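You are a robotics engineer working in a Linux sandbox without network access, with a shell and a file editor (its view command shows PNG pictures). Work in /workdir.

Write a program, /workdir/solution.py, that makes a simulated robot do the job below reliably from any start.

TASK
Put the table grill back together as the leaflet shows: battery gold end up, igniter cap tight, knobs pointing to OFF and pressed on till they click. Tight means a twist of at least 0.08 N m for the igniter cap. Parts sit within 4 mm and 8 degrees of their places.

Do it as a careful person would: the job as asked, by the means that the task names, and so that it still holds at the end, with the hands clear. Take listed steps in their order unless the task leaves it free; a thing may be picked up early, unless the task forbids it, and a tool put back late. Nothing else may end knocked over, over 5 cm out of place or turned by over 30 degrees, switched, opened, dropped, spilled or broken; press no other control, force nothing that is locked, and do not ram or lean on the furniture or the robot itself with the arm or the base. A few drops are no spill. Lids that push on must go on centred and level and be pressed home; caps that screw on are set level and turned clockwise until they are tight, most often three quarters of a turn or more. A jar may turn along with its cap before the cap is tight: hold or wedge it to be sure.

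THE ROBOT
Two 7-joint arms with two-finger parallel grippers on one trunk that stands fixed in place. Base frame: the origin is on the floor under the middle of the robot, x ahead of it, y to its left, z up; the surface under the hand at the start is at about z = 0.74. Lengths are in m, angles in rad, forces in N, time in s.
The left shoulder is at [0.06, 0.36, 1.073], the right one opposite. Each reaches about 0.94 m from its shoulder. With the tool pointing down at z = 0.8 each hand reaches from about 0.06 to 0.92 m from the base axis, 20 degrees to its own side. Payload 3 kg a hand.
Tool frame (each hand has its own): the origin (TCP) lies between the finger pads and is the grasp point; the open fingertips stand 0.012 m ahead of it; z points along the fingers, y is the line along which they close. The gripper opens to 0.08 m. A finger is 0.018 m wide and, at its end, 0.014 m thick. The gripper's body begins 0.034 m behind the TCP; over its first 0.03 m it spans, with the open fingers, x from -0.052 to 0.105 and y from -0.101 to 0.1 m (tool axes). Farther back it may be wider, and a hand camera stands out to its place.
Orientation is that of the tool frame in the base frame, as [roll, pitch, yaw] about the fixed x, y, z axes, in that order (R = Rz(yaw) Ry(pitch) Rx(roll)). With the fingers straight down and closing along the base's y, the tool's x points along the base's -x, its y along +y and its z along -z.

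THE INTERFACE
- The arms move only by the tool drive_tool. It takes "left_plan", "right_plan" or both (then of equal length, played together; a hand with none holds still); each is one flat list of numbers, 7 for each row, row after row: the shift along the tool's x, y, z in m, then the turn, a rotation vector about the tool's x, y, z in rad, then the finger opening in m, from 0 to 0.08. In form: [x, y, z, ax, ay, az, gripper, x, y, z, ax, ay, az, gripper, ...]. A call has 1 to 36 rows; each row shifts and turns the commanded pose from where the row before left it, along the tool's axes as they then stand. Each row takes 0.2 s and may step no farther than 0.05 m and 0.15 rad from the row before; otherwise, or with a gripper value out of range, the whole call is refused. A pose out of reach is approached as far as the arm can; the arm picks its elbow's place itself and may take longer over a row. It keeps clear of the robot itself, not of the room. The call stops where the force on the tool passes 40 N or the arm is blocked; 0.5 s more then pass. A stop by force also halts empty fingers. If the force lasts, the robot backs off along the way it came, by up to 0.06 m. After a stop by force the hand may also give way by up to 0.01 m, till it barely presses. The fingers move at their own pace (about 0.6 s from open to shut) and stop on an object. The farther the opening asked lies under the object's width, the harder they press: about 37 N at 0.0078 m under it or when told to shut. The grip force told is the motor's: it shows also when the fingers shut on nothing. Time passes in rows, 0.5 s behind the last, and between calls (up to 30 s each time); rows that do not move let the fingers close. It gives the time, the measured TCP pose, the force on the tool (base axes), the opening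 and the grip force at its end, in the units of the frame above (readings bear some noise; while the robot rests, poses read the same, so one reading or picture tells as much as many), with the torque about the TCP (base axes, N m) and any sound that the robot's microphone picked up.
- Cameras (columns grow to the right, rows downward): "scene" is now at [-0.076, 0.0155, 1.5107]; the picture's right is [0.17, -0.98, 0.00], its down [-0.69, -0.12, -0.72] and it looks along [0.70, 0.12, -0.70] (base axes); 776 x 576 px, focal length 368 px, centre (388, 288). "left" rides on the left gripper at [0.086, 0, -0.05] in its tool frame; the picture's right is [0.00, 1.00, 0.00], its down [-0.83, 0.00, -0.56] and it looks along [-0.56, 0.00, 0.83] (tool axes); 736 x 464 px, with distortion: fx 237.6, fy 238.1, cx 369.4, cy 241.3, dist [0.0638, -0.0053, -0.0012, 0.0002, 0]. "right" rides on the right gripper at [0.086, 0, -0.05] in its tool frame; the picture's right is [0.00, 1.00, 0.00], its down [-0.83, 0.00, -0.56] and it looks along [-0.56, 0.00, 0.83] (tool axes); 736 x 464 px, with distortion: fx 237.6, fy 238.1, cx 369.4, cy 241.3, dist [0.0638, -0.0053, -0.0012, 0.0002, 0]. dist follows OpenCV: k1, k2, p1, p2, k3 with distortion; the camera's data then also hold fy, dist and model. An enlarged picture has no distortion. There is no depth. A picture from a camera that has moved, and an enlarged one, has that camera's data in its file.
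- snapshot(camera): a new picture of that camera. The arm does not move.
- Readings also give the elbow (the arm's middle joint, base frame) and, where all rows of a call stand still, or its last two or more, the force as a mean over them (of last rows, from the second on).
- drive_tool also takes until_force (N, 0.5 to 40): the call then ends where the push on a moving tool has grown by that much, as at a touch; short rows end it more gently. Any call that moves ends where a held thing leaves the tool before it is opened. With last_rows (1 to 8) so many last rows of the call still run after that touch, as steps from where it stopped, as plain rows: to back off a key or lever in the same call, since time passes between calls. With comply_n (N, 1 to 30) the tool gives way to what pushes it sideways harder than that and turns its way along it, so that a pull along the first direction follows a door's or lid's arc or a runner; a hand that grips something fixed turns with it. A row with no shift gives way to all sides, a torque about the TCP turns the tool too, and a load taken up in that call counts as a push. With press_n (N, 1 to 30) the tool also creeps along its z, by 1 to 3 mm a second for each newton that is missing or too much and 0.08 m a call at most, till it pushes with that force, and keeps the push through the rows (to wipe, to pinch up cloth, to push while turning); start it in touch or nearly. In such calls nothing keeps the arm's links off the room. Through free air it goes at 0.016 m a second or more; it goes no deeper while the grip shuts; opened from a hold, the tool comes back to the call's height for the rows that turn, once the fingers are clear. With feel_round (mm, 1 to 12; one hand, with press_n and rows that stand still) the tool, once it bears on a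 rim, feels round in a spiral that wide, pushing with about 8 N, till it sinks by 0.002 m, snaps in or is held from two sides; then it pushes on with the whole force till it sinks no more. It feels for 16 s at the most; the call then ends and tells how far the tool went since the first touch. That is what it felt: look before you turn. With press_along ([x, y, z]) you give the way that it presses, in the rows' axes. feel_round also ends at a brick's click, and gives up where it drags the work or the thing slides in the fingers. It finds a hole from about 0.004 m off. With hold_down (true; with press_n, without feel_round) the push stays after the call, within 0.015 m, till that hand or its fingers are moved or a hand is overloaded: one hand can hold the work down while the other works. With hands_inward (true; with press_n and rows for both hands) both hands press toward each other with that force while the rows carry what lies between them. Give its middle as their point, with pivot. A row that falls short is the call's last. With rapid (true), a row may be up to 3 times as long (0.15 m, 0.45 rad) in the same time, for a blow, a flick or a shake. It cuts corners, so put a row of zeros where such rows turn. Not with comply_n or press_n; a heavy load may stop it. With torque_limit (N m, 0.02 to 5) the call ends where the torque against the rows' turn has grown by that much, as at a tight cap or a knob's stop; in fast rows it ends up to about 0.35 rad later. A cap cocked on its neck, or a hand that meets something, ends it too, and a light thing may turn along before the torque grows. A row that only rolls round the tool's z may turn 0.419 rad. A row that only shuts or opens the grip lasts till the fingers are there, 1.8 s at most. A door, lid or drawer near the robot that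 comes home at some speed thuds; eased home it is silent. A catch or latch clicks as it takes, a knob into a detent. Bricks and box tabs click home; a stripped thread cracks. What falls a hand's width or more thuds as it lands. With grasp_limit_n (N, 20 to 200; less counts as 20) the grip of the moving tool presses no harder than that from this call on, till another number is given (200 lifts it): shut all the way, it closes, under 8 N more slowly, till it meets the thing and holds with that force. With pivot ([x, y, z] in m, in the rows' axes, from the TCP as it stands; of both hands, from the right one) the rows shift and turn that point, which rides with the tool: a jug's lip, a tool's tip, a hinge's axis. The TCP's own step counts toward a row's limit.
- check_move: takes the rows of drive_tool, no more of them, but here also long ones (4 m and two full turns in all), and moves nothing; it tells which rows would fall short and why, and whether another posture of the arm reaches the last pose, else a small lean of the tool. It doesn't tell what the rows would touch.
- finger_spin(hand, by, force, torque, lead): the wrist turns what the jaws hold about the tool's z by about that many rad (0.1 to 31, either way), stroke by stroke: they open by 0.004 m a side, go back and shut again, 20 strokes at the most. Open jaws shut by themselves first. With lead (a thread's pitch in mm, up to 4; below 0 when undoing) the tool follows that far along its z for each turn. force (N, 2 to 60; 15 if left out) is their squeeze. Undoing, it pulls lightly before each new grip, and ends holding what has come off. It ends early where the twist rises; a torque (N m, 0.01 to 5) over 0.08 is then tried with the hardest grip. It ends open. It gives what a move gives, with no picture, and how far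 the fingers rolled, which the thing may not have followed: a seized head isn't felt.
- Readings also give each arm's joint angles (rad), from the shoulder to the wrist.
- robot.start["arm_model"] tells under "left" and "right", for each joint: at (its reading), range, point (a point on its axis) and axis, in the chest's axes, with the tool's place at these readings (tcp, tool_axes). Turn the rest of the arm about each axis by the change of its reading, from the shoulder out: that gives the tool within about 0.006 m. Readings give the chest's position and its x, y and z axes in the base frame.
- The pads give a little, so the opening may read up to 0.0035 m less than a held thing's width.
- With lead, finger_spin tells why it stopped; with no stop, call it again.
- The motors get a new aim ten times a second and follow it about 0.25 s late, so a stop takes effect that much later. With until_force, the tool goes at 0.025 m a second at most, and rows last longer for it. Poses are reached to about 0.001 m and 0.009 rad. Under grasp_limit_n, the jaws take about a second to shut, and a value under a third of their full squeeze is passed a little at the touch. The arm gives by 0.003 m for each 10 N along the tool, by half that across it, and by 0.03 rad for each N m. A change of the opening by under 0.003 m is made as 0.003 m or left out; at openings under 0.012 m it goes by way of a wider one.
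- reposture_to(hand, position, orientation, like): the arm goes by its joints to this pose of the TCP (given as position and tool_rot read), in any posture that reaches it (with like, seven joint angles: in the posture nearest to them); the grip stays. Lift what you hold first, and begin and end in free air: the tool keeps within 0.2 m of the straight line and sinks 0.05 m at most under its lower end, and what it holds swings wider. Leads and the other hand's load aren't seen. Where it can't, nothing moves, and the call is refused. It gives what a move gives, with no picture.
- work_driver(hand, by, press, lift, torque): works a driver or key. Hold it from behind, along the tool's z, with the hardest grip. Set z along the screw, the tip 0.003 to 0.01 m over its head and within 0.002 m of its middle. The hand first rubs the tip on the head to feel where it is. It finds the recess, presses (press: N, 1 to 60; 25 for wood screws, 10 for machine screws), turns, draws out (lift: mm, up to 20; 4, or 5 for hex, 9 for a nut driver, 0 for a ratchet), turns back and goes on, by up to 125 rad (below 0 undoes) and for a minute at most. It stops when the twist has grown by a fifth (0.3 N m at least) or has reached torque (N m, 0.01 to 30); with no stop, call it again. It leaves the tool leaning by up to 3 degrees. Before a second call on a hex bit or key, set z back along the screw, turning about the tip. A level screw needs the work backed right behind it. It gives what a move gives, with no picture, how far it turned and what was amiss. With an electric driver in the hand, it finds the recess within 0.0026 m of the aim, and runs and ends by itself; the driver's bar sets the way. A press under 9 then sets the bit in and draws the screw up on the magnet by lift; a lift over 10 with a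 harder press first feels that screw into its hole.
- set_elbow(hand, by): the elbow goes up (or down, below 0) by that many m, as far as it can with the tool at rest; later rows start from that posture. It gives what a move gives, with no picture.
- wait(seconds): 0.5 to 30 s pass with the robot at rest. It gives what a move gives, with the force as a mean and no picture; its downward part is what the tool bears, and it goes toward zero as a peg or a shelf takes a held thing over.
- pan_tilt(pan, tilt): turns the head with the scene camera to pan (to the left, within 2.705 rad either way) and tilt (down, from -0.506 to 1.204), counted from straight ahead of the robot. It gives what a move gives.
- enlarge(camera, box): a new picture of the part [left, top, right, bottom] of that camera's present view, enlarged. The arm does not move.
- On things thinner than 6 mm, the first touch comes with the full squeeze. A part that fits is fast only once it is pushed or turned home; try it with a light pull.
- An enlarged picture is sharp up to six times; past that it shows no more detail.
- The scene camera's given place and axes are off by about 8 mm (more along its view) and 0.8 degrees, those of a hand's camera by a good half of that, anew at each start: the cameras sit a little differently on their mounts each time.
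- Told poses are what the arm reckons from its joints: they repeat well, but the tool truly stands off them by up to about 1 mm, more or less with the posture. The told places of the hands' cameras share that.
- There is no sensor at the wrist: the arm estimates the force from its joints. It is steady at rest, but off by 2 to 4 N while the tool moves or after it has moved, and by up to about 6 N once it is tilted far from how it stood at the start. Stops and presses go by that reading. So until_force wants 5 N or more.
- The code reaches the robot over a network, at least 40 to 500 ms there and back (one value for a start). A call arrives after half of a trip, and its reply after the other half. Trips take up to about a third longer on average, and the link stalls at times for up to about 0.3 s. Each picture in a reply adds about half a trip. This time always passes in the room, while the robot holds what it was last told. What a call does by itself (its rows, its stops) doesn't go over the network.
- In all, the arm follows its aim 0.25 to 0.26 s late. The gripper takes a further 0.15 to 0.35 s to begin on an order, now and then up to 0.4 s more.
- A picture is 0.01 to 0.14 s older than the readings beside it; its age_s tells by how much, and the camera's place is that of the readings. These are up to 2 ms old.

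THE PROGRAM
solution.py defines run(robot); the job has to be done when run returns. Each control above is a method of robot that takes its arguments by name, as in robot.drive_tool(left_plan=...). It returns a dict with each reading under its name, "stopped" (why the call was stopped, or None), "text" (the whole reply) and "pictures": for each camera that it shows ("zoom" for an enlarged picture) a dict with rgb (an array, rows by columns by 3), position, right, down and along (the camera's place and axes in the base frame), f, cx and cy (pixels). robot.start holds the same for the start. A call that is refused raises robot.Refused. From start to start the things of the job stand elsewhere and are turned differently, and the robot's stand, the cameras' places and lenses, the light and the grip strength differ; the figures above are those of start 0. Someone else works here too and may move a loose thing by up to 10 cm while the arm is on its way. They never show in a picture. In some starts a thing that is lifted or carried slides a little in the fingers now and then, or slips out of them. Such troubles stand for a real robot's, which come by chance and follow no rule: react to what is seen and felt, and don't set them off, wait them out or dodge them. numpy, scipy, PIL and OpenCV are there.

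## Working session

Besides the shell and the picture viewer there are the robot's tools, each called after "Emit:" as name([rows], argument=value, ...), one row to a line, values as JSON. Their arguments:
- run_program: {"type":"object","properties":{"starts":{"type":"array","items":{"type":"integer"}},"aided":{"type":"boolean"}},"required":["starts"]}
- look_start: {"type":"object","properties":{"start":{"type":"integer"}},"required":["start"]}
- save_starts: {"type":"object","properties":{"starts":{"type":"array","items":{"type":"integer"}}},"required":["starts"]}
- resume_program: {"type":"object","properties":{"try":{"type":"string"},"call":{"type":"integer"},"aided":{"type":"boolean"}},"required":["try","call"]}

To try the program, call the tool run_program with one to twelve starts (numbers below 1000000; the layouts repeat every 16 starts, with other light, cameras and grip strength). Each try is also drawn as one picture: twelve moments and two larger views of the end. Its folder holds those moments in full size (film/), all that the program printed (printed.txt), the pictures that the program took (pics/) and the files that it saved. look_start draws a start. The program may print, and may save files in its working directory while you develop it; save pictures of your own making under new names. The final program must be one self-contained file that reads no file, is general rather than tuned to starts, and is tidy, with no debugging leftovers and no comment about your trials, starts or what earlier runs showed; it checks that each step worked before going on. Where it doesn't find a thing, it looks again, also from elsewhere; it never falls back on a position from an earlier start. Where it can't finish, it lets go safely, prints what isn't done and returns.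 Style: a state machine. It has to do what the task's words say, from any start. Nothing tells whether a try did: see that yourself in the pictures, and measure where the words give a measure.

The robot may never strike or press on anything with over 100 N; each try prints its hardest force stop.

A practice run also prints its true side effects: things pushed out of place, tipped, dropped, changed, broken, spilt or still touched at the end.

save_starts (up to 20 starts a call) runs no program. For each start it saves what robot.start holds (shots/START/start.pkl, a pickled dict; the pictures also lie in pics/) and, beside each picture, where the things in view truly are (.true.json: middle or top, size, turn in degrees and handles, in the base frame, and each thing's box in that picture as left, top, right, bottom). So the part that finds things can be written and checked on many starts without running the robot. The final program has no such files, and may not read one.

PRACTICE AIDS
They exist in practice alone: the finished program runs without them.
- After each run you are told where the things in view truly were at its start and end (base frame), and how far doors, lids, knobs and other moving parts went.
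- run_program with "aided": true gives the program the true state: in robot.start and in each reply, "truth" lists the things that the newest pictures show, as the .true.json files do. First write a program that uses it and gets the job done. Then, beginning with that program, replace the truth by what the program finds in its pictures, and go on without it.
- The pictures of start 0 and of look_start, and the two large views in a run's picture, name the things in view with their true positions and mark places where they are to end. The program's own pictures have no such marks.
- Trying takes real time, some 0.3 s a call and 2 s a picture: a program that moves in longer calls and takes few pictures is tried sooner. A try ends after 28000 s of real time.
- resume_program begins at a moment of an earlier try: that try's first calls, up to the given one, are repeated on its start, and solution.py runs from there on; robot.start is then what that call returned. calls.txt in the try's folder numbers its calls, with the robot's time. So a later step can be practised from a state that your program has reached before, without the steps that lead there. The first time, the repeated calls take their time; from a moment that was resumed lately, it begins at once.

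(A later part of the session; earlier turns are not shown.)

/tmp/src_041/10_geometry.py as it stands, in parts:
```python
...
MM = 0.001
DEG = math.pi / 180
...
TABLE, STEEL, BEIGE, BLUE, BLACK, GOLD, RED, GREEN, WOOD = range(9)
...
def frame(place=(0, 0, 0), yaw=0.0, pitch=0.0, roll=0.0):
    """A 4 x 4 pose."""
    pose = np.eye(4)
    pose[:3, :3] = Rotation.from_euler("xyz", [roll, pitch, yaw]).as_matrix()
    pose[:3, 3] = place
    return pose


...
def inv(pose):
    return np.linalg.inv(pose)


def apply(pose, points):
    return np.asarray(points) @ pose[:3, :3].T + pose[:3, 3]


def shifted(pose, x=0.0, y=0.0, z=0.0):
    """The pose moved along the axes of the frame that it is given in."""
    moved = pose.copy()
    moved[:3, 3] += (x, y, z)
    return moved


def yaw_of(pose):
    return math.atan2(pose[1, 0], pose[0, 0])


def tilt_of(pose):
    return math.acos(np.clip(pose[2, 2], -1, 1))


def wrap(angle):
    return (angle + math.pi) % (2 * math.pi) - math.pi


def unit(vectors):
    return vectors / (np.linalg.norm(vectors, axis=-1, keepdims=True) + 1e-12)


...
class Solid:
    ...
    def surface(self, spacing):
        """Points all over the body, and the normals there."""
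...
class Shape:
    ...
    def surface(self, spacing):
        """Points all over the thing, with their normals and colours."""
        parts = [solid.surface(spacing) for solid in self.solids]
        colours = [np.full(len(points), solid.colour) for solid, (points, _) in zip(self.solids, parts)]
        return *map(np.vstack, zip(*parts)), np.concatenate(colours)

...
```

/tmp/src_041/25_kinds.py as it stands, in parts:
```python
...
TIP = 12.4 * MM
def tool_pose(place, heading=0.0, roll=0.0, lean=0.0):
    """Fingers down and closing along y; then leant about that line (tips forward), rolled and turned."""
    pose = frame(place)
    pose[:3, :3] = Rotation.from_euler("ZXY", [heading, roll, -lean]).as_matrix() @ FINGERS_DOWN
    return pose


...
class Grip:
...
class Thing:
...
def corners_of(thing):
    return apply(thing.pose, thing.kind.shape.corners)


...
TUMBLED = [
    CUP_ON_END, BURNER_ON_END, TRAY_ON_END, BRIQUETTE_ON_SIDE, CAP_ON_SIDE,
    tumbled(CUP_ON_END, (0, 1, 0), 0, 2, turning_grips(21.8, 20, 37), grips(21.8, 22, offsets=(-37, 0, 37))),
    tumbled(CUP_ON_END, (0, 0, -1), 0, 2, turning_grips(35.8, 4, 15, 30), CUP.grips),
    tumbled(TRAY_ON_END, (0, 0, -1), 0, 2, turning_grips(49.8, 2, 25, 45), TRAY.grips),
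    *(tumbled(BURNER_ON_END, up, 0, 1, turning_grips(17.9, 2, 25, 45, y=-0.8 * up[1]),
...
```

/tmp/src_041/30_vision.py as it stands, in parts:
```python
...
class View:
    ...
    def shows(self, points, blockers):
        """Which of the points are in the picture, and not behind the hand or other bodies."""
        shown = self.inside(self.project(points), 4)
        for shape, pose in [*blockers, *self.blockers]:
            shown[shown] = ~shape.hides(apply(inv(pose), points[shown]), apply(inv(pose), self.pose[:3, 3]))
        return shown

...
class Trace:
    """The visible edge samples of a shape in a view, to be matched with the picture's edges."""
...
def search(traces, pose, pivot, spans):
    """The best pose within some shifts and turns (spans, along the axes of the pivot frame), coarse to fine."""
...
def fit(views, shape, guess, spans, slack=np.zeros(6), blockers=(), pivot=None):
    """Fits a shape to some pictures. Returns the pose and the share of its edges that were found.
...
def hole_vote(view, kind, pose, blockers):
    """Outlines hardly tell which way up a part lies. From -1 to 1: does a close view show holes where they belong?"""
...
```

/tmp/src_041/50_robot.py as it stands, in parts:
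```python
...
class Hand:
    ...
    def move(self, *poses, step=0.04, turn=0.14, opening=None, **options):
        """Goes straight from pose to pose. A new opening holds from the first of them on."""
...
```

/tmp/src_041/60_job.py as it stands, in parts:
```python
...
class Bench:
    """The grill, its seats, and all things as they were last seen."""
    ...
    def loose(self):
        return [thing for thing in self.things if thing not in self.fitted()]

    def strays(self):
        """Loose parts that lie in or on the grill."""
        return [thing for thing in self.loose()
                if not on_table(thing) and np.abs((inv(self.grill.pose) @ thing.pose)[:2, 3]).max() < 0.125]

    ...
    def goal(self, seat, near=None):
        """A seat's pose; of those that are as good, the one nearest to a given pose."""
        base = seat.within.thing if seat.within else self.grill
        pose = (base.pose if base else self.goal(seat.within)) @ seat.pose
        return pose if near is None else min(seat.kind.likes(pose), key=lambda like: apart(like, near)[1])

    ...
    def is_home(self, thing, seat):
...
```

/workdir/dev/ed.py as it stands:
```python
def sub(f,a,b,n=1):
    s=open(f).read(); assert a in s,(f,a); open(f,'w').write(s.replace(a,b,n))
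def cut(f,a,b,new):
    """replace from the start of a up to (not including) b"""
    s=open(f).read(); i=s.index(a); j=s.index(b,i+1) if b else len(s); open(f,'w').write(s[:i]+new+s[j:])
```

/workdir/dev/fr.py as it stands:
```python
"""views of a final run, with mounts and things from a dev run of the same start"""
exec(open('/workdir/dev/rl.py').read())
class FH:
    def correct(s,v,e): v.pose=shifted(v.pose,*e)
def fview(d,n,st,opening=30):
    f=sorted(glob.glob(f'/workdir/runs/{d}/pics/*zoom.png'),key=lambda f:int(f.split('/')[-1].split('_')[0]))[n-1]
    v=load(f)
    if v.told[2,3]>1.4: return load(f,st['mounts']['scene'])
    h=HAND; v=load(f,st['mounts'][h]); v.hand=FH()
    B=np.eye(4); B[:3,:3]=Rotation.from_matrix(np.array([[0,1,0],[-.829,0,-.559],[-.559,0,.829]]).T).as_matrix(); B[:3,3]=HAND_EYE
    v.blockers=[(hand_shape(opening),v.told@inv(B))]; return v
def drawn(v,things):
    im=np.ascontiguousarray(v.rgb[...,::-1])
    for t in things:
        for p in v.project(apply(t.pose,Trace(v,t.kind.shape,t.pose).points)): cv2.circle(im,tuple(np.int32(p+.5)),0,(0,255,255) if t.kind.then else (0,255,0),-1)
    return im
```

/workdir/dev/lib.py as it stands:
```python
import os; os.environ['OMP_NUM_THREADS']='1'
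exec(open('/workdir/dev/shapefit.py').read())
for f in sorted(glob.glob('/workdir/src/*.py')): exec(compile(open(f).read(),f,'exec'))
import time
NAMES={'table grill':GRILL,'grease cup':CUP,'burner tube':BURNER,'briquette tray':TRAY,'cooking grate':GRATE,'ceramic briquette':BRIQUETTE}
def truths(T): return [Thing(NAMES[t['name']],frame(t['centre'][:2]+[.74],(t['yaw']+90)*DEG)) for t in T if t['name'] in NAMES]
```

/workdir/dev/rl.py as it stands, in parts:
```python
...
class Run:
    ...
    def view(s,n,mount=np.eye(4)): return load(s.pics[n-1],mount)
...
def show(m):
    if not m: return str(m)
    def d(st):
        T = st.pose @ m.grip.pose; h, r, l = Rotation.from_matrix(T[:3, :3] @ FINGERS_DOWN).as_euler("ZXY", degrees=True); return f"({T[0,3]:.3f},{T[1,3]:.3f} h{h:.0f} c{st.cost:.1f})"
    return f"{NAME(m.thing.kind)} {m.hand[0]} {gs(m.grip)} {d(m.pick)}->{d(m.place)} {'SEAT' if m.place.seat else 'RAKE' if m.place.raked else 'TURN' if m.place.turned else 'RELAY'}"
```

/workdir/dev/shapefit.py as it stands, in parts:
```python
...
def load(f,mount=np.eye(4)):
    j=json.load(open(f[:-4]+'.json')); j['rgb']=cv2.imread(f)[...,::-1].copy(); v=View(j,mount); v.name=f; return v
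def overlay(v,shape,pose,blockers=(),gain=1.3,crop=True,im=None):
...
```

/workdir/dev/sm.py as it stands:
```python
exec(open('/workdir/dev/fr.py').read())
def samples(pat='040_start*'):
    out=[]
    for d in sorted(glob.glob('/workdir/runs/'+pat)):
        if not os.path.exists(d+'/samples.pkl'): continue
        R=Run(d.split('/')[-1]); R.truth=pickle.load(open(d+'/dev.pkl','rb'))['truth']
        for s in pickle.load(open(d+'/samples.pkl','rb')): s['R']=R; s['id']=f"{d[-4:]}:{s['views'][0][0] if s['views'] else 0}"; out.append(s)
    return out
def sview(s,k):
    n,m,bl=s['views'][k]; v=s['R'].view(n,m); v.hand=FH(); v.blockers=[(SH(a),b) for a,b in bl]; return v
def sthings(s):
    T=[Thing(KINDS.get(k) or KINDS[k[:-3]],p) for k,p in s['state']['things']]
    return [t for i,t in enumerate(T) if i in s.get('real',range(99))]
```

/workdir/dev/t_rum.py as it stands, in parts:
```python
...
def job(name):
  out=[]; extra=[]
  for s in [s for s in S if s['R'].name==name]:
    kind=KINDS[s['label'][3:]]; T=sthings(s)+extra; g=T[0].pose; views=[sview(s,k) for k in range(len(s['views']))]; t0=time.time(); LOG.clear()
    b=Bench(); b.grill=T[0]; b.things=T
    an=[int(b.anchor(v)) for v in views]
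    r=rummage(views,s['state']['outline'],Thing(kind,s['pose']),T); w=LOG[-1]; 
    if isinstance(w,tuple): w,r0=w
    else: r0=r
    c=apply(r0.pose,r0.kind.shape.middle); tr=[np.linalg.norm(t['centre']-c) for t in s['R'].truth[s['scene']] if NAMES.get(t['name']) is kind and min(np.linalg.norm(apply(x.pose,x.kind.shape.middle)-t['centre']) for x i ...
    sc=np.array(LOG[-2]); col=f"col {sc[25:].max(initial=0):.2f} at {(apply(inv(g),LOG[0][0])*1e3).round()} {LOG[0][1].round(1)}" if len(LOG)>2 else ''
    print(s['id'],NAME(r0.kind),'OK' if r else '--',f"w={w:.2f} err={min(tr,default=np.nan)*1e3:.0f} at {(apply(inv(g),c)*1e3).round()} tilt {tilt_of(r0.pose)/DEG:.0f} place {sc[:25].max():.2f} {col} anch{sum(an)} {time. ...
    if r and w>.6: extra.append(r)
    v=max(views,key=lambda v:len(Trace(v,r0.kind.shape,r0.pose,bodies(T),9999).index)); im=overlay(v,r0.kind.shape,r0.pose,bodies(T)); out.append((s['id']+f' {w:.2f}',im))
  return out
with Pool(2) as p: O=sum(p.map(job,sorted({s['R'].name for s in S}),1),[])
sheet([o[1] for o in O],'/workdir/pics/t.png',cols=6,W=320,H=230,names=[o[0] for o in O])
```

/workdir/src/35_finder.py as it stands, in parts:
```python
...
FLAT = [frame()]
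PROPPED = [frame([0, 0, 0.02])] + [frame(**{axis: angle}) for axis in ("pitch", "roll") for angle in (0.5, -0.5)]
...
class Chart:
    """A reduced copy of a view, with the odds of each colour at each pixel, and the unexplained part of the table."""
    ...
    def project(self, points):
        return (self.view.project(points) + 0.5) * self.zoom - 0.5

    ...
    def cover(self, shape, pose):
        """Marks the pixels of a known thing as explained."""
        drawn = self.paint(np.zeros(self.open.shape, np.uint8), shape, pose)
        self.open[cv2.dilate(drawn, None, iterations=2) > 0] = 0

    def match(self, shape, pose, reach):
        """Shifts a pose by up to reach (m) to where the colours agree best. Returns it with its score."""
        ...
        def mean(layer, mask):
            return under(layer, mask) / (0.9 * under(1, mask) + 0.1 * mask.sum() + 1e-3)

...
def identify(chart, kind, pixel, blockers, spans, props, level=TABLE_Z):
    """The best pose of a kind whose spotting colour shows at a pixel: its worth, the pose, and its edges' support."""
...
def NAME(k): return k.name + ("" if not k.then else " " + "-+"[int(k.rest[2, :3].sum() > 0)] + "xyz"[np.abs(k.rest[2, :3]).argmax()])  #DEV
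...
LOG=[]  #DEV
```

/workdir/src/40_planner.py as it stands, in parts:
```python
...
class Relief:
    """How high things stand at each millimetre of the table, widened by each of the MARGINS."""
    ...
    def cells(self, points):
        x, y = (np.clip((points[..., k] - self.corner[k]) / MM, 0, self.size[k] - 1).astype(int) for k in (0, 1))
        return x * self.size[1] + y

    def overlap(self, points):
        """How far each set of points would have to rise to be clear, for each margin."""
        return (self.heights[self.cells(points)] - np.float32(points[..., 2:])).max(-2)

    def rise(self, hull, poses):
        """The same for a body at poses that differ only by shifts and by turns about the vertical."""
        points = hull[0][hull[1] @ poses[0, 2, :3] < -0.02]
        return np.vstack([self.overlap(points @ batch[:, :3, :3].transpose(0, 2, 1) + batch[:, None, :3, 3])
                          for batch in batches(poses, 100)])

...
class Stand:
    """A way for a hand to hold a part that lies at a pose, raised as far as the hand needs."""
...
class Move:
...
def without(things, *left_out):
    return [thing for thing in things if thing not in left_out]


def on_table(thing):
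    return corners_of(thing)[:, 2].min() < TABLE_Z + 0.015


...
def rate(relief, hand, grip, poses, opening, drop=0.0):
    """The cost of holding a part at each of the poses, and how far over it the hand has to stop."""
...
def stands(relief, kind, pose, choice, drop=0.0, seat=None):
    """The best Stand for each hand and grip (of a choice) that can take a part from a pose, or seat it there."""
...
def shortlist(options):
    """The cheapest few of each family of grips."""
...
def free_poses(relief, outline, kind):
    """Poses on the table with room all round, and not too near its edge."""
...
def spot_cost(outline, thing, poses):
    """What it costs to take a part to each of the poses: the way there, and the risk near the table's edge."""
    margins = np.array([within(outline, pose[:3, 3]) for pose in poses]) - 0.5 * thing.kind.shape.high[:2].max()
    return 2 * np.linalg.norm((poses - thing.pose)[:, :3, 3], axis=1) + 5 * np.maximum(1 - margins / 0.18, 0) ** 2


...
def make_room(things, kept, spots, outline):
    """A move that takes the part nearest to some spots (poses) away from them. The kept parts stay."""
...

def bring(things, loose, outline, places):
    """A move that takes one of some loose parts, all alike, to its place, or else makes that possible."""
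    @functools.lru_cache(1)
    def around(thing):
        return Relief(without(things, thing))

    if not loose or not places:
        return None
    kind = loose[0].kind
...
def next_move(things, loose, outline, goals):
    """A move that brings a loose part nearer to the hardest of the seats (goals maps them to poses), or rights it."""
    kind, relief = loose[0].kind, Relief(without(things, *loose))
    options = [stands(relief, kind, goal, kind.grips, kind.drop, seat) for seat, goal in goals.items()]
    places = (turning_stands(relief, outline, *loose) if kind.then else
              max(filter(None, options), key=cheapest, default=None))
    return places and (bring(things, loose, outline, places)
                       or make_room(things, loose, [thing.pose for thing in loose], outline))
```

```bash
cd /workdir; cat > dev/t_slip.py <<'E'
exec(open('/workdir/dev/rl.py').read())
import re
for f in sorted(glob.glob('runs/0[1-4]*/log.txt')):
    txt=open(f).read()
    if 'left the tool' not in txt or not os.path.exists(f[:-7]+'dev.pkl'): continue
    try: D=pickle.load(open(f[:-7]+'dev.pkl','rb'))
    except Exception: continue
    if 'calls' not in D or 'states' not in D: continue
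    L=txt.split('\n'); st=None
    for i,l in enumerate(L):
        if l[:1].isupper(): st=l.split()[0]
        if l.startswith('  MOVE'): mv=l
        if 'left the tool' in l and st=='CARRY' and not any('CHAOS' in x for x in L[i-3:i+4]):
            c=int(l.split()[0][1:]); h={'l':'left','r':'right'}[l.split()[2]]; r=[x[2] for x in D['calls'] if x[0]==c]
            m=re.match(r'  MOVE (.*?) [lr] w\d+.*?\(([-\d.]+),([-\d.]+) .*?->\(([-\d.]+),([-\d.]+) ',mv)
            A=[s for s in D['states'] if s['call']<c]; B=[s for s in D['states'] if s['call']>c]
            if not (r and m and A and B): continue
            a,b=np.array([m[2],m[3]],float),np.array([m[4],m[5]],float); u=unit(b-a); stop=np.array(r[0][h+'_position'])
            old=[(k,p) for k,p in A[-1]['things'] if k.startswith(m[1][:4]) and min([np.linalg.norm((p-q)[:2,3]) for _,q in B[0]['things']])>.004]
            new=[(k,p) for k,p in B[0]['things'] if k.startswith(m[1][:4]) and min([np.linalg.norm((p-q)[:2,3]) for _,q in A[-1]['things']])>.004]
            d=(new[0][1]-old[0][1])[:2,3] if len(new)==1==len(old) else None
            print(f.split('/')[1],m[1],re.search(r'row \d+',l)[0],'of',l.split()[3],f"way {np.linalg.norm(b-a)*1e3:.0f} stop {(stop[:2]-a)@u*1e3:.0f} z{(stop[2]-.74)*1e3:.0f}",*(('land',round(d@u*1e3),round(np.cross(u,d)*1e3),new[0][0],'turn',round(wrap(yaw_of(new[0][1])-yaw_of(old[0][1]))/DEG)) if d is not None else (len(old),len(new))))
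E
python3 -W ignore dev/t_slip.py
```

```text
014_start18 burner row 4 of 17 way 455 stop 11 z134 land -3 -3 burner turn 14
014_start19 briquette row 4 of 15 way 389 stop 32 z137 2 1
014_start29 grate row 4 of 25 way 148 stop 7 z146 land 3 -3 grate turn 1
017_start38 battery +x row 4 of 11 way 205 stop 42 z85 land -33 55 battery +x turn 150
018_start46 burner row 8 of 16 way 417 stop 176 z134 2 2
018_start50 burner row 10 of 18 way 454 stop 164 z135 land 245 -32 burner turn -12
018_start51 briquette row 4 of 13 way 63 stop 10 z85 0 0
020_start50 grate row 5 of 11 way 210 stop 60 z147 land -74 100 grate turn -19
025_start5003 briquette row 5 of 14 way 312 stop 55 z139 1 0
025_start5028 briquette row 4 of 15 way 63 stop 6 z126 land 8 -2 briquette turn -171
025_start5040 burner row 3 of 17 way 439 stop 2 z135 land 28 -9 burner +y turn 0
025_start5040 grate row 9 of 21 way 607 stop 212 z148 land 144 -5 grate turn 9
027_start55 grate row 4 of 27 way 173 stop 4 z144 land 86 -35 grate turn -4
027_start57 briquette row 13 of 29 way 206 stop 85 z135 land -8 -100 briquette turn 178
027_start57 grate row 5 of 28 way 188 stop 15 z145 land 89 -42 grate turn -9
027_start63 battery row 11 of 18 way 484 stop 273 z166 0 1
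029_start5129 tray row 4 of 18 way 506 stop 12 z130 0 0
029_start5129 tray row 3 of 28 way 271 stop -0 z129 0 0
029_start5129 briquette row 5 of 27 way 323 stop 18 z135 land 49 35 briquette turn 54
031_start74 grease cup row 4 of 13 way 197 stop 8 z137 land -20 17 grease cup turn 5
032_start91 grease cup row 4 of 15 way 17 stop 1 z125 0 0
040_start5060 grate row 8 of 13 way 287 stop 145 z151 1 0
040_start5071 tray -z row 12 of 17 way 141 stop 124 z126 land 91 19 tray -z turn -56
040_start5071 tray +x row 36 of 36 way 128 stop 120 z152 land 126 -4 tray turn 4
```

```bash
cd /workdir; cat > src/45_rummage.py <<'E'


# ---------------------------------------------------------------- finding a part that has fallen on other things

def guesses_by_rest(relief, lost):
    """Ways in which a part may have come down without tumbling: level, or tilted so that it lies lowest."""
    shape, tilts = lost.kind.shape, np.linspace(-1, 1, 11)
    shifts, rests = list(itertools.product(np.linspace(-0.096, 0.096, 9), repeat=2)), []
    for pitch, roll in sorted(itertools.product(tilts, tilts), key=np.linalg.norm):
        tilted = frame(apply(lost.pose, shape.middle), yaw_of(lost.pose), pitch, roll) @ frame(-shape.middle)
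        poses = np.array([shifted(tilted, *shift) for shift in shifts])
        poses[:, 2, 3] += relief.rise(shape.surface(6 * MM), poses)[:, 0]
        rests.append(poses)
    for poses in np.swapaxes(rests, 0, 1):
        for number in {0, (poses[:, 2] @ [*shape.middle, 1]).argmin()}:
            yield Thing(lost.kind, poses[number])


def guesses_by_colour(relief, lost, charts, known):
    """Ways in which a part may lie at the place where the charts agree best that its colour shows."""
    part, votes, blockers = lost.kind.part, [], bodies(known)
    places = lost.pose[:3, 3] + np.mgrid[-0.13:0.13:3 * MM, -0.13:0.13:3 * MM, :1].reshape(3, -1).T
    floors = relief.heights[relief.cells(places), 1]
    places[:, 2] = floors + 0.012
    for chart in charts:
        chart.open[:] = 1
        for shape, pose in bodies(thing for thing in known if thing.kind.colour == part.colour) + chart.view.blockers:
            chart.cover(shape, pose)
        density = cv2.GaussianBlur(chart.odds[part.colour] * chart.open, (0, 0), 6 * MM * chart.scale) ** 3
        votes.append(ndimage.map_coordinates(density, chart.project(places).T[::-1], order=1)
                     * chart.view.shows(places, blockers))
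    best = sum(votes).argmax()
    LOG.append((places[best], np.array(votes)[:, best]))  #DEV
    for (chart, vote), kind, props in itertools.product(zip(charts, votes), [part] + TUMBLED, (FLAT, PROPPED)):
        if kind.part is part and vote[best] > 0.15:
            pose = identify(chart, kind, chart.project(places[best]), blockers, [0.008] * 3, props, floors[best])[1]
            if pose is not None:
                yield Thing(kind, pose)


def rummage(views, outline, lost, known):
    """Finds a lost part in several close views, on, in or against the known things. Returns it, or None."""
    def refined(guess, shift, turn):
        kind, spans = guess.kind, [shift] * 3 + [turn, turn, 1.5 * turn]
        pose, support = fit(views, kind.shape, guess.pose, spans, blockers=blockers)
        points = apply(pose, kind.shape.surface(6 * MM)[0][::3])
        buried = (relief.overlap(points[:, None])[:, 0] > 3 * MM).mean()
        shown = sum(view.shows(points, blockers).mean() for view in views)
        holes = np.mean([hole_vote(view, kind, pose, blockers) for view in views])
        X[pose.tobytes()] = f"s{support:.2f} b{buried:.2f} v{shown:.1f} h{holes:.1f}"  #DEV
        return support + 0.15 * holes - max(buried - 0.3, 0) - 0.3 * max(1.3 - shown, 0), Thing(kind, pose)

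    relief, blockers = Relief(known), bodies(known)
    guesses = (guesses_by_rest(relief, lost) if lost.kind.colour == STEEL else
               guesses_by_colour(relief, lost, [Chart(view, outline) for view in views], known))
    rough = sorted((refined(guess, 0.013, 0.2) for guess in guesses), key=lambda result: -result[0])
    worth, thing = max((refined(guess, 0.005, 0.06) for _, guess in rough[:5]), key=lambda result: result[0],
                       default=(0, None))
    LOG.append([r[0] for r in rough]); LOG.append((worth, thing))  #DEV
    return thing if worth > 0.65 else None
X = {}  #DEV
E
python3 - <<'E'
exec(open('dev/ed.py').read())
cut('dev/t_rum.py',"    r=rummage","with Pool",'''    off=np.random.default_rng(int(s['id'].replace(':',''))).uniform(-.06,.06,2)
    r=rummage(views,s['state']['outline'],Thing(kind,shifted(s['pose'],*off)),T); w,r0=LOG[-1]; dt=time.time()-t0
    if not r0: print(s['id'],kind.name,'none',flush=True); continue
    c=apply(r0.pose,r0.kind.shape.middle); tr=[np.linalg.norm(t['centre']-c) for t in s['R'].truth[s['scene']] if NAMES.get(t['name']) is kind and min(np.linalg.norm(apply(x.pose,x.kind.shape.middle)-t['centre']) for x in T)>.006]
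    col=f"col {(apply(inv(g),LOG[0][0])*1e3).round()} {LOG[0][1].round(1)}" if len(LOG)>2 else ''
    print(s['id'],NAME(r0.kind),'OK' if r else '--',f"w={w:.2f} {X[r0.pose.tobytes()]} err={min(tr,default=np.nan)*1e3:.0f} at {(apply(inv(g),c)*1e3).round()} tilt {tilt_of(r0.pose)/DEG:.0f} {col} {dt:.0f}s",flush=True)
    if r: pickle.dump(([(NAME(t.kind),t.pose) for t in T+[r]],s['state']),open(f"/tmp/stray_{s['id']}.pkl",'wb')); extra.append(r)
    v=max(views,key=lambda v:len(Trace(v,r0.kind.shape,r0.pose,bodies(T),9999).index)); im=overlay(v,r0.kind.shape,r0.pose,bodies(T)); out.append((s['id']+f' {w:.2f}',im))
  return out
''')
E
(time python3 dev/t_rum.py > /tmp/rum.txt 2>&1) 2>/tmp/rum.t & sleep 570; sort /tmp/rum.txt | wc -l
```

```text
24
```

```bash
cd /workdir; for i in $(seq 57); do pgrep -f t_rum.py >/dev/null || break; [ -s /tmp/rum.t ] && break; sleep 10; done; sort /tmp/rum.txt; cat /tmp/rum.t
```

```text
5061:128 grate OK w=0.77 s0.77 b0.00 v1.9 h0.0 err=1 at [ 11.  79. 113.] tilt 1  94s
5061:135 grate OK w=0.80 s0.85 b0.00 v1.1 h0.0 err=0 at [ 70. 116. 118.] tilt 1  94s
5061:140 battery none
5062:149 battery +x OK w=0.95 s0.95 b0.00 v1.8 h0.0 err=nan at [-85. -92.  66.] tilt 16 col [-81. -88.  72.] [0.5 0.  0.8] 12s
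5062:154 igniter cap OK w=0.91 s0.91 b0.03 v1.9 h0.0 err=nan at [-88. -26.  76.] tilt 0 col [-78.  -2.  84.] [0.5 0.7 0.5] 20s
5062:159 knob OK w=0.83 s0.83 b0.01 v2.0 h0.0 err=nan at [-84.  77.  77.] tilt 0 col [-75.  73.  73.] [0.8 0.9 0. ] 54s
5063:211 igniter cap +x -- w=0.49 s0.49 b0.00 v1.8 h0.0 err=nan at [-141.  -14.   59.] tilt 21 col [-125.   -8.   72.] [0.9 0.  0.8] 19s
5063:216 knob +y -- w=0.65 s0.68 b0.00 v1.2 h0.0 err=nan at [-180.   -8.   24.] tilt 26 col [-183.  -20.   10.] [0.9 0.  0.8] 42s
5063:221 knob +x OK w=0.68 s0.70 b0.00 v1.2 h0.0 err=nan at [-164.   -6.   35.] tilt 5 col [-183.  -21.   10.] [0.9 0.  0.8] 41s
5064:85 tray OK w=0.89 s0.89 b0.09 v1.9 h0.0 err=1 at [39. 62. 65.] tilt 9 col [49. 65. 62.] [0. 1. 1.] 41s
5064:90 tray none
5064:95 briquette -z OK w=0.72 s0.75 b0.18 v1.2 h0.0 err=1 at [ 90. -85.  39.] tilt 2 col [ 93. -82.  40.] [0.  0.9 0. ] 25s
5065:133 battery +x OK w=0.97 s0.97 b0.02 v1.7 h0.0 err=nan at [-104.   -9.   66.] tilt 0 col [-87. -18.  72.] [0.3 0.  0.5] 14s
5065:138 igniter cap +x -- w=0.59 s0.59 b0.00 v2.5 h0.0 err=nan at [-11. -74. 108.] tilt 0 col [ -3. -76. 106.] [0.  0.7 0.3] 8s
5065:143 knob -y -- w=0.21 s0.53 b0.62 v1.7 h0.0 err=nan at [-24.   2.  43.] tilt 7 col [-25.   1.  40.] [0.  0.8 0.7] 44s
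5066:129 briquette +y -- w=0.57 s0.57 b0.00 v2.9 h0.0 err=14 at [42. -3. 73.] tilt 42 col [ 44. -11.  62.] [0.9 0.9 0.9] 75s
5066:134 grate OK w=0.78 s0.78 b0.03 v2.5 h0.0 err=1 at [ 39. -56. 104.] tilt 0  99s
5066:139 grate OK w=0.78 s0.78 b0.00 v1.9 h0.0 err=0 at [ 34.  63. 113.] tilt 0  101s
5067:82 tray OK w=0.93 s0.93 b0.03 v1.6 h0.0 err=39 at [76. 57. 61.] tilt 1 col [59. 46. 57.] [0.9 0.9 0.7] 65s
5067:87 briquette OK w=0.92 s0.84 b0.06 v1.9 h0.5 err=1 at [ 94. -55.  71.] tilt 1 col [ 90. -46.  70.] [0.9 0.9 0. ] 50s
5067:92 briquette +y OK w=0.92 s0.84 b0.00 v2.1 h0.5 err=1 at [ 49. -66.  79.] tilt 90 col [ 47. -61.  70.] [0.9 0.9 0. ] 52s
5068:147 briquette OK w=0.97 s0.86 b0.14 v2.5 h0.8 err=1 at [ 18. -56.  71.] tilt 1 col [ 12. -44.  71.] [0.8 0.9 0.9] 75s
5068:157 briquette OK w=0.89 s0.77 b0.14 v2.9 h0.8 err=1 at [-15.  10.  66.] tilt 47 col [-17.  26.  40.] [0.9 0.9 0.9] 64s
5068:162 grate OK w=0.78 s0.78 b0.00 v2.6 h0.0 err=1 at [ -9.  -0. 108.] tilt 6  104s
5069:137 igniter cap OK w=0.95 s0.95 b0.08 v2.0 h0.0 err=nan at [-86.   0.  82.] tilt 0 col [-72.  -0.  84.] [0.8 0.4 0.2] 28s
5069:142 knob +y OK w=0.81 s0.81 b0.00 v1.9 h0.0 err=nan at [-75. -39.  76.] tilt 3 col [-69. -23.  72.] [0.6 0.4 0.9] 74s
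5069:147 knob OK w=0.89 s0.89 b0.00 v2.0 h0.0 err=nan at [-95. -66.  80.] tilt 33 col [-92. -68.  73.] [0.9 0.  0.9] 54s
5070:128 briquette OK w=0.86 s0.85 b0.40 v1.7 h0.8 err=49 at [-21. -56.  71.] tilt 1 col [ -8. -85.  78.] [0.5 0.7 0.5] 75s
5070:147 briquette +y -- w=0.63 s0.63 b0.26 v1.7 h0.0 err=6 at [ 46. -96.  43.] tilt 4 col [ 43. -86.  78.] [0.3 0.8 0.9] 76s
5070:152 grate OK w=0.82 s0.82 b0.00 v2.2 h0.0 err=1 at [ 26.  64. 109.] tilt 9  115s
5071:172 briquette OK w=0.96 s0.84 b0.01 v3.0 h0.8 err=1 at [16.  6. 62.] tilt 1 col [ 9. 19. 61.] [0.6 0.7 0.1] 48s
5071:179 briquette OK w=0.95 s0.84 b0.16 v2.1 h0.8 err=1 at [56. 56. 71.] tilt 1 col [48. 63. 71.] [0.8 0.7 0.8] 74s
5071:184 grate OK w=0.80 s0.80 b0.02 v2.5 h0.0 err=1 at [ 39. -57. 104.] tilt 0  97s

real	15m33.445s
user	30m19.290s
sys	0m0.620s
```

```bash
cd /workdir; cat > dev/t_stray.py <<'E'
exec(open('/workdir/dev/sm.py').read())
for f in sorted(glob.glob('/tmp/stray_*.pkl')):
    L,st=pickle.load(open(f,'rb')); T=[Thing(KINDS[k],p) for k,p in L]; t=T[-1]; b=Bench(); b.grill=T[0]; b.things=T; b.outline=st['outline']
    for s in b.seats:
        for x in T[:-1]:
            if x.kind is s.kind and b.is_home(x,s): s.thing=x
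    home=[s for s in b.seats if s.kind is t.kind and not s.thing and b.is_home(t,s)]; t0=time.time()
    goals={s:b.goal(s) for s in b.seats if not s.thing and s.kind is t.kind}
    m=next_move(T,[t],b.outline,goals)
    print(f[11:-4],NAME(t.kind),f"tilt{tilt_of(t.pose)/DEG:.0f}",'HOME' if home else '','stray' if t in b.strays() else '',show(m or None),f"{time.time()-t0:.0f}s",flush=True)
E
python3 dev/t_stray.py
```

```text
5061:128 grate tilt1  stray grate l h-0 l5 x-0 o17 c0.0 (0.723,0.122 h-4 c0.1)->(0.746,-0.014 h-2 c0.1) SEAT 1s
5061:135 grate tilt1  stray grate l h-0 l5 x-0 o17 c0.0 (0.752,0.239 h-133 c0.1)->(0.746,-0.014 h-2 c0.1) SEAT 1s
5062:149 battery +x tilt16  stray None 1s
5062:154 igniter cap tilt0  stray igniter cap r h-0 l5 x-0 o43 c0.0 (0.699,-0.037 h28 c0.4)->(0.760,-0.220 h60 c0.0) RELAY 1s
5062:159 knob tilt0 HOME stray knob r h-0 l5 x-0 o23 c0.0 (0.703,0.066 h3 c0.1)->(0.701,-0.086 h-1 c0.5) SEAT 0s
5063:221 knob +x tilt5   knob +x l h180 l-20 x-8 o41 c0.8 (0.544,0.056 h-96 c2.8)->(0.743,0.344 h-45 c0.0) RELAY 3s
5064:85 tray tilt9  stray tray l h-0 l10 x-16 o57 c0.6 (0.746,0.141 h3 c1.1)->(0.750,0.024 h2 c1.5) SEAT 1s
5064:95 briquette -z tilt2  stray briquette r h90 l30 x-0 o45 c1.5 (0.769,-0.076 h87 c0.1)->(0.779,-0.251 h-30 c0.0) RELAY 2s
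5065:133 battery +x tilt0  stray battery +x r h-0 l-45 x17 o26 c2.2 (0.588,0.194 h148 c1.3)->(0.750,-0.155 h-75 c0.9) TURN 1s
5066:134 grate tilt0 HOME stray grate l h-0 l5 x-0 o17 c0.0 (0.781,0.087 h1 c0.1)->(0.780,0.086 h2 c0.1) SEAT 1s
5066:139 grate tilt0  stray grate l h180 l-0 x0 o17 c0.0 (0.786,0.301 h-16 c0.0)->(0.775,0.296 h2 c0.0) SEAT 0s
5067:82 tray tilt1  stray None 1s
5067:87 briquette tilt1 HOME stray briquette l h-0 l-25 x10 o53 c0.7 (0.835,0.040 h-179 c0.8)->(0.837,0.039 h-179 c0.8) SEAT 1s
5067:92 briquette +y tilt90  stray briquette r h90 l10 x-0 o45 c0.6 (0.749,-0.083 h76 c0.4)->(0.720,-0.211 h60 c0.0) RELAY 3s
5068:147 briquette tilt1 HOME stray briquette l h-0 l-0 x0 o53 c0.0 (0.764,0.073 h-11 c0.7)->(0.765,0.073 h-11 c0.6) SEAT 0s
5068:157 briquette tilt47  stray None 1s
5068:162 grate tilt6  stray grate l h-0 l10 x-1 o17 c0.1 (0.743,0.085 h-8 c0.1)->(0.774,0.021 h-11 c0.1) SEAT 1s
5069:137 igniter cap tilt0  stray igniter cap l h-0 l-0 x0 o43 c0.0 (0.702,0.091 h7 c0.2)->(0.702,0.091 h-12 c0.4) SEAT 0s
5069:142 knob +y tilt3  stray None 1s
5069:147 knob tilt33  stray None 1s
5070:128 briquette tilt1  stray briquette l h-0 l-5 x8 o53 c0.1 (0.719,0.159 h7 c1.2)->(0.747,0.275 h7 c0.6) SEAT 0s
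5070:152 grate tilt9  stray grate l h-0 l-0 x0 o17 c0.0 (0.738,0.233 h-9 c0.0)->(0.776,0.116 h7 c0.1) SEAT 1s
5071:172 briquette tilt1  stray None 1s
5071:179 briquette tilt1 HOME stray briquette l h-0 l-20 x10 o53 c0.5 (0.756,0.148 h-179 c0.9)->(0.738,0.149 h1 c1.9) SEAT 0s
5071:184 grate tilt0 HOME stray grate r h-0 l5 x-0 o17 c0.0 (0.750,-0.014 h1 c0.1)->(0.750,-0.013 h1 c0.1) SEAT 1s
```

```bash
cd /workdir; python3 - <<'E'
exec(open('dev/ed.py').read())
f='src/40_planner.py'
sub(f,'''def bring(things, loose''','''def pinches(thing):
    """Makeshift grips from above on a part, however it lies, where it does not widen much below the fingertips."""
    points, found = apply(thing.pose, thing.kind.shape.surface(2 * MM)[0]), []
    top = np.array([*points.mean(0)[:2], points[:, 2].max()])
    for yaw, lean, offset, depth in itertools.product(range(0, 360, 15), (0, 15, 30), (-12, 0, 12), (11, 17, 23)):
        tips = tool_pose(top - [0, 0, depth * MM], yaw * DEG, lean=lean * DEG) @ frame([offset * MM, 0, 0])
        x, y, z = apply(inv(tips), points).T
        held, below = (y[(np.abs(x) < half * MM) & (z < reach * MM)] for half, reach in ((6, -3), (10, 0)))
        if len(held) and 0.9 * np.ptp(below) < np.ptp(held) < 0.06:
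            width, tool = np.ptp(below), tips @ frame([0, (below.min() + below.max()) / 2, -TIP])
            found.append(Grip(inv(thing.pose) @ tool, width, width + 8 * MM, width / 0.02 + (lean + abs(offset)) / 30))
    return found


def fish_out(relief, outline, thing):
    """A move that pinches a part for which no other grip has room, and lays it on the table as it comes."""
    picks = stands(relief, replace(thing.kind, turns=1), thing.pose, pinches(thing))
    spots = np.random.default_rng(0).permutation(free_poses(relief, outline, thing.kind))[:1000]
    attitude = inv(frame([*thing.pose[:2, 3], corners_of(thing)[:, 2].min()], yaw_of(thing.pose))) @ thing.pose
    moves = []
    for hand, grip in shortlist(picks):
        costs, rises = rate(relief, hand, grip, spots @ attitude, grip.opening, 4 * MM)
        best = (costs + spot_cost(outline, thing, spots)).argmin()
        moves.append(Move(thing, hand, grip, picks[hand, grip], Stand(costs[best], spots[best] @ attitude, rises[best])))
    return min((move for move in moves if np.isfinite(move.cost)), key=lambda move: move.cost, default=None)


def bring(things, loose''')
cut(f,'''    return places and (bring(things''',None,'''    move = places and (bring(things, loose, outline, places)
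                       or on_table(loose[0]) and make_room(things, loose, [thing.pose for thing in loose], outline))
    return move or fish_out(Relief(without(things, loose[0])), outline, loose[0])
''')
E
python3 dev/t_stray.py | grep -e 5062:149 -e 5067:82 -e 5068:157 -e 5069:14 -e 5071:172; grep -n "no way\|cannot be put" runs/040*/log.txt
```

```text
5062:149 battery +x tilt16  stray None 1s
5067:82 tray tilt1  stray None 1s
5068:157 briquette tilt47  stray None 1s
5069:142 knob +y tilt3  stray knob +y r h-17 l12 x-12 o44 c2.7 (0.719,0.046 h60 c2.5)->(0.780,-0.120 h73 c0.0) RELAY 1s
5069:147 knob tilt33  stray knob r h76 l10 x6 o47 c1.9 (0.714,0.025 h75 c0.4)->(0.780,-0.120 h38 c0.1) RELAY 1s
5071:172 briquette tilt1  stray briquette l h-125 l-1 x-4 o52 c2.6 (0.732,0.087 h-75 c2.5)->(0.790,0.398 h-50 c0.0) RELAY 1s
runs/040_start5061/log.txt:165:  TROUBLE there is no way to move the grease cup
runs/040_start5061/log.txt:193:  TROUBLE there is no way to move the grease cup
runs/040_start5062/log.txt:260:  TROUBLE there is no way to move the grease cup
runs/040_start5063/log.txt:540:  TROUBLE there is no way to move the tray
runs/040_start5063/log.txt:603:  TROUBLE there is no way to move the tray
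runs/040_start5064/log.txt:268:  TROUBLE the grease cup cannot be put in as it is held now
runs/040_start5064/log.txt:322:  TROUBLE the grease cup cannot be put in as it is held now
```

```bash
cd /workdir; for s in 5061 5062 5063 5064; do echo == $s; grep -n "MOVE\|TROUBLE\|SAMPLE\|CHAOS\|missing.*[0-9]), \|missing \[.*\] \[(" runs/040_start$s/log.txt | awk -F: -v s=$s '(s==5063 && $1>400 && $1<760) || (s!=5063 && $1<345 && $1>120)' | cut -c1-210; done
```

```text
== 5061
125:  missing [] [('grease cup', 0.96, 1.14, 0.86, [1.025, -0.191, 0.764, 31], 'up:1.14/0.86 up:0.96/0.55 +y:0.93/0.59')] cpu 15
133:  missing ['leaflet'] [('leaflet', 0.28, 0.93, 0.66, [0.944, 0.018, 0.74, 0]), ('leaflet', 0.28, 0.89, 0.64, [0.945, 0.018, 0.74, 0]), ('leaflet', 0.22, 0.89, 0.66, [0.945, 0.021, 0.74, 0]), ('leaflet', 0.3
137:  MOVE briquette r w41 l10 r0 x-9 (0.819,-0.170 h-13 c0.1)->(0.807,-0.319 h-0 c0.0) up0 RELAY cpu 1
165:  TROUBLE there is no way to move the grease cup
170:  missing ['leaflet', 'grease cup'] [('grease cup +y', 0.99, 1.56, 0.96, [0.89, -0.299, 0.74, 0], '+y:1.56/0.96 -z:1.30/0.89 +x:1.26/0.80'), ('grease cup +y', 0.71, 0.93, 0.68, [1.016, -0.198, 0.74, 0], '+y
178:  missing ['grease cup'] [('grease cup', 0.61, 0.94, 0.65, [0.903, -0.306, 0.74, 0]), ('grease cup', 0.51, 0.93, 0.64, [0.904, -0.307, 0.74, 0]), ('grease cup', 0.47, 0.93, 0.64, [0.903, -0.306, 0.74, 0]), 
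182:  missing ['grease cup'] [('grease cup +y', 0.99, 1.49, 0.89, [0.891, -0.299, 0.74, 0], '+y:1.49/0.89 -z:1.35/0.93 +x:1.19/0.73')] cpu 3
189:  missing [] [('grease cup -z', 0.98, 0.98, 0.71, [0.952, -0.201, 0.753, 28], '-z:0.98/0.71 +y:0.96/0.68 +y:0.95/0.51'), ('grease cup +y', 0.97, 0.98, 0.69, [0.97, -0.221, 0.765, 31], '+y:0.98/0.69 +y:0.95/
193:  TROUBLE there is no way to move the grease cup
199:  missing [] [('grease cup +y', 0.99, 1.32, 0.82, [0.891, -0.298, 0.74, 0], '+y:1.32/0.82 -z:0.95/0.49 up:0.94/0.47')] cpu 4
207:  missing [] [('leaflet', 0.28, 0.94, 0.66, [0.944, 0.018, 0.74, 0]), ('leaflet', 0.28, 0.9, 0.64, [0.945, 0.018, 0.74, 0]), ('grate', 0.25, 1.26, 0.88, [0.887, 0.315, 0.74, 0]), ('grate', 0.13, 1.06, 0.82,
211:  MOVE grease cup +y r w22 l35 r0 x40 (0.863,-0.271 h-45 c0.2)->(0.863,-0.267 h135 c2.0) up0 TURN cpu 2
241:  MOVE grease cup +x r w36 l45 r0 x8 (0.872,-0.287 h46 c0.0)->(0.826,-0.239 h135 c2.3) up0 TURN cpu 1
272:  MOVE grease cup r w36 l10 r0 x-31 (0.825,-0.238 h-45 c0.1)->(0.720,0.092 h-2 c0.8) up0  cpu 0
309:  MOVE burner l w18 l-0 r-8 x-14 (0.671,0.409 h11 c0.0)->(0.735,0.036 h-2 c1.0) up7  cpu 3
== 5062
151:  SAMPLE grease cup +y [27, 28, 29]
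161:  missing [] [('grease cup', 0.88, 1.33, 0.94, [0.903, -0.341, 0.75, 51], 'up:1.33/0.94 +y:1.15/0.76 -z:1.05/0.85')] cpu 18
169:  missing [] [('tray', 0.93, 1.49, 0.88, [0.808, 0.474, 0.74, 0])] cpu 12
173:  MOVE knob r w11 l-0 r0 x0 (0.772,-0.348 h95 c0.0)->(0.685,-0.460 h30 c0.0) up0 RELAY cpu 1
201:  MOVE briquette r w41 l-0 r0 x0 (0.761,-0.254 h-13 c0.2)->(0.670,-0.400 h105 c0.0) up0 RELAY cpu 1
231:  MOVE igniter cap r w31 l-0 r0 x0 (0.747,-0.430 h30 c0.0)->(0.640,-0.480 h15 c0.0) up0 RELAY cpu 1
260:  TROUBLE there is no way to move the grease cup
268:  missing [] [('grease cup +y', 0.98, 1.44, 0.93, [0.894, -0.338, 0.74, 0], '+y:1.44/0.93 up:1.08/0.64 -z:0.99/0.54')] cpu 3
277:  missing [] [('tray', 0.93, 1.49, 0.88, [0.808, 0.474, 0.74, 0])] cpu 12
281:  MOVE grease cup +y r w22 l-35 r0 x40 (0.866,-0.311 h135 c0.1)->(0.871,-0.345 h-60 c2.0) up0 TURN cpu 2
312:  MOVE grease cup +x r w36 l40 r0 x8 (0.874,-0.364 h30 c0.0)->(0.760,-0.351 h90 c0.6) up0 TURN cpu 1
342:  MOVE grease cup r w36 l10 r0 x-31 (0.761,-0.349 h-90 c0.1)->(0.795,-0.011 h-1 c1.1) up0  cpu 0
== 5063
408:  MOVE tray l w50 l5 r0 x-0 (0.856,0.411 h-1 c0.8)->(0.750,0.026 h-176 c2.0) up6  cpu 1
422:  TROUBLE the tray has not come along
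427:  missing [] [('tray -z', 0.97, 1.52, 1.0, [0.856, 0.411, 0.74, 0], '-z:1.52/1.00 ay:1.20/0.75 +x:1.18/0.92')] cpu 3
435:  missing [] [('tray', 0.92, 1.47, 0.87, [0.914, 0.517, 0.74, 0])] cpu 10
439:  MOVE tray l w50 l20 r0 x-32 (0.883,0.521 h-7 c0.8)->(0.718,0.024 h3 c2.7) up2  cpu 1
480:  MOVE tray -z l w50 l-35 r0 x28 (0.828,0.411 h179 c1.4)->(0.768,0.461 h-90 c2.2) up0 TURN cpu 2
509:  TROUBLE the tray is not where it was let go
515:  missing [] [('tray -z', 1.0, 1.32, 0.8, [0.754, 0.363, 0.74, 0], '-z:1.32/0.80 ay:1.26/0.73 +x:0.64/0.35')] cpu 3
527:  MOVE tray -z l w50 l-35 r0 x48 (0.753,0.410 h92 c0.1)->(0.765,0.378 h75 c2.1) up0 TURN cpu 2
534:  MOVE grate l w5 l10 r0 x23 (0.877,0.249 h-3 c3.6)->(0.674,0.536 h-30 c0.0) up0 RELAY cpu 4
540:  TROUBLE there is no way to move the tray
547:  missing [] [('tray -z', 1.0, 1.47, 0.9, [0.756, 0.365, 0.74, 0], '-z:1.47/0.90 ay:1.42/0.85 +x:0.63/0.48')] cpu 3
559:  MOVE tray -z l w50 l-35 r0 x48 (0.753,0.413 h93 c0.1)->(0.765,0.378 h75 c2.1) up0 TURN cpu 2
566:  MOVE grate l w5 l-10 r0 x23 (0.877,0.249 h177 c3.7)->(0.653,0.642 h-15 c0.0) up0 RELAY cpu 4
596:  MOVE tray -z l w50 l-5 r0 x25 (0.744,0.401 h-87 c0.4)->(0.783,0.394 h-90 c0.0) up0 RELAY cpu 3
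603:  TROUBLE there is no way to move the tray
610:  missing [] [('tray -z', 0.97, 1.38, 0.91, [0.758, 0.364, 0.74, 0], '-z:1.38/0.91 ay:1.30/0.81 +x:0.98/0.58')] cpu 3
623:  MOVE tray -z l w50 l-35 r0 x48 (0.760,0.411 h91 c0.1)->(0.783,0.381 h-90 c2.0) up0 TURN cpu 3
653:  MOVE tray +x l w50 l40 r0 x11 (0.784,0.351 h90 c0.1)->(0.798,0.402 h90 c0.9) up0 TURN cpu 1
687:  TROUBLE the tray is not where it was let go
693:  missing [] [('tray -z', 1.0, 1.52, 0.93, [0.799, 0.348, 0.74, 0], '-z:1.52/0.93 ay:1.15/0.57 +x:1.08/0.60')] cpu 3
706:  MOVE tray -z l w50 l-35 r0 x48 (0.798,0.396 h90 c0.2)->(0.783,0.438 h90 c2.5) up0 TURN cpu 2
734:  MOVE tray +x l w50 l40 r0 x11 (0.783,0.461 h-90 c0.1)->(0.783,0.422 h90 c1.0) up0 TURN cpu 1
== 5064
140:  SAMPLE grease cup -z [23, 24, 25]
154:  missing [] [('grease cup -z', 0.98, 1.29, 0.72, [0.857, -0.25, 0.74, 0], '-z:1.29/0.72 up:1.17/0.56 +y:1.08/0.61')] cpu 3
162:  missing [] [('tray', 0.82, 1.39, 0.88, [0.865, 0.566, 0.74, 0])] cpu 12
166:  MOVE grease cup -z r w36 l-35 r0 x33 (0.834,-0.227 h134 c0.1)->(0.749,-0.284 h-75 c2.2) up0 TURN cpu 3
197:  MOVE grease cup +x r w36 l40 r0 x8 (0.753,-0.300 h105 c0.0)->(0.698,-0.365 h75 c2.0) up0 TURN cpu 1
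242:  MOVE grease cup r w36 l10 r0 x-21 (0.685,-0.411 h75 c0.0)->(0.743,0.081 h2 c1.1) up0  cpu 0
268:  TROUBLE the grease cup cannot be put in as it is held now
293:  missing [] [('tray', 0.82, 1.38, 0.87, [0.865, 0.566, 0.74, 0])] cpu 12
297:  MOVE grease cup r w36 l15 r0 x-21 (0.750,-0.237 h2 c0.1)->(0.743,0.081 h2 c1.1) up5  cpu 0
322:  TROUBLE the grease cup cannot be put in as it is held now
```

```bash
cd /workdir; sed -n '242,268p;297,322p' runs/040_start5064/log.txt | grep "fit\|MOVE\|grasp_limit" | cut -c1-130; grep -h "cannot be put" runs/0[23]*/log.txt runs/03[3-4]*/printed.txt | sort | uniq -c
```

```text
  MOVE grease cup r w36 l10 r0 x-21 (0.685,-0.411 h75 c0.0)->(0.743,0.081 h2 c1.1) up0  cpu 0
   fit82 pic39 grease cup s=0.96 mm [-0.4 -0.2  0.1] deg [ 0.  0. -0.]
   fit83 pic39 battery holder s=0.91 mm [ 0.5 -0.6 -0.1] deg [0. 0. 0.]
   fit84 pic39 knob s=0.83 mm [ 1.3  0.  -0.6] deg [0.  0.  0.1]
   fit85 pic39 igniter cap s=0.95 mm [ 0.6  0.3 -0.6] deg [0. 0. 0.]
   fit86 pic39 knob s=0.88 mm [ 0.9  0.1 -0.9] deg [ 0.   0.  -0.1]
  c132 t312 r 1 {'grasp_limit_n': 20} z=22.0 w=35.6 F [1.1 0.6 3.2] e1.25 j3=0.3  right joints allow a turn about the tool's z of:
   fit87 pic40 grease cup s=0.77 mm [ 0.8 -0.2 -0.3] deg [-0.4 -0.   0.9]
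   fit88 pic40 grease cup s=0.77 mm [ 0.8 -0.2 -0.3] deg [-0.4 -0.   0.9]
   fit89 pic40 grease cup s=0.65 mm [-16.8  -0.1   2.3] deg [ 0.1 -2.3 -0.2]
   fit90 pic40 grease cup s=0.84 mm [-3.1 -0.   0.9] deg [-0.   5.1  0.1]
   fit91 pic41 grill s=0.90 mm [ 0.3  0.3 -0.5] deg [0. 0. 0.]
  MOVE grease cup r w36 l15 r0 x-21 (0.750,-0.237 h2 c0.1)->(0.743,0.081 h2 c1.1) up5  cpu 0
   fit97 pic50 grease cup s=0.66 mm [-2.   3.8  2.5] deg [ 0.3  0.2 -5. ]
   fit98 pic50 battery s=0.95 mm [ 0.2 -1.5 -3.2] deg [ 0.1 -0.6 -0. ]
   fit99 pic50 battery holder s=0.97 mm [ 0.2 -0.1  0.8] deg [ 0.   0.  -0.6]
   fit100 pic50 briquette s=0.85 mm [0.1 0.9 0.4] deg [0.  0.  0.2]
   fit101 pic50 briquette s=0.86 mm [0.3 0.7 0.6] deg [0.  0.  0.3]
   fit102 pic50 briquette s=0.82 mm [0.3 0.6 0.8] deg [ 0.   0.  -0.1]
   fit103 pic50 knob s=0.94 mm [ 0.1 -0.3  0.3] deg [-0.3  0.3  0.3]
  c162 t373 r 1 {'grasp_limit_n': 20} z=25.4 w=36.1 F [ 1.5 -0.4  4.7] e1.23 j3=-0.1  right joints allow a turn about the tool's z
   fit104 pic51 grease cup s=0.82 mm [-3.2 -0.  -6.3] deg [ 0.2  8.2 -0. ]
   fit105 pic52 grill s=0.90 mm [-0.   0.2 -0.1] deg [0. 0. 0.]
      3   TROUBLE the briquette cannot be put in as it is held now
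      3   TROUBLE the grate cannot be put in as it is held now
      2   TROUBLE the grease cup cannot be put in as it is held now
      2   TROUBLE the tray cannot be put in as it is held now
      1 aim: the briquette cannot be put in as it is held now
      1 aim: the tray cannot be put in as it is held now
```

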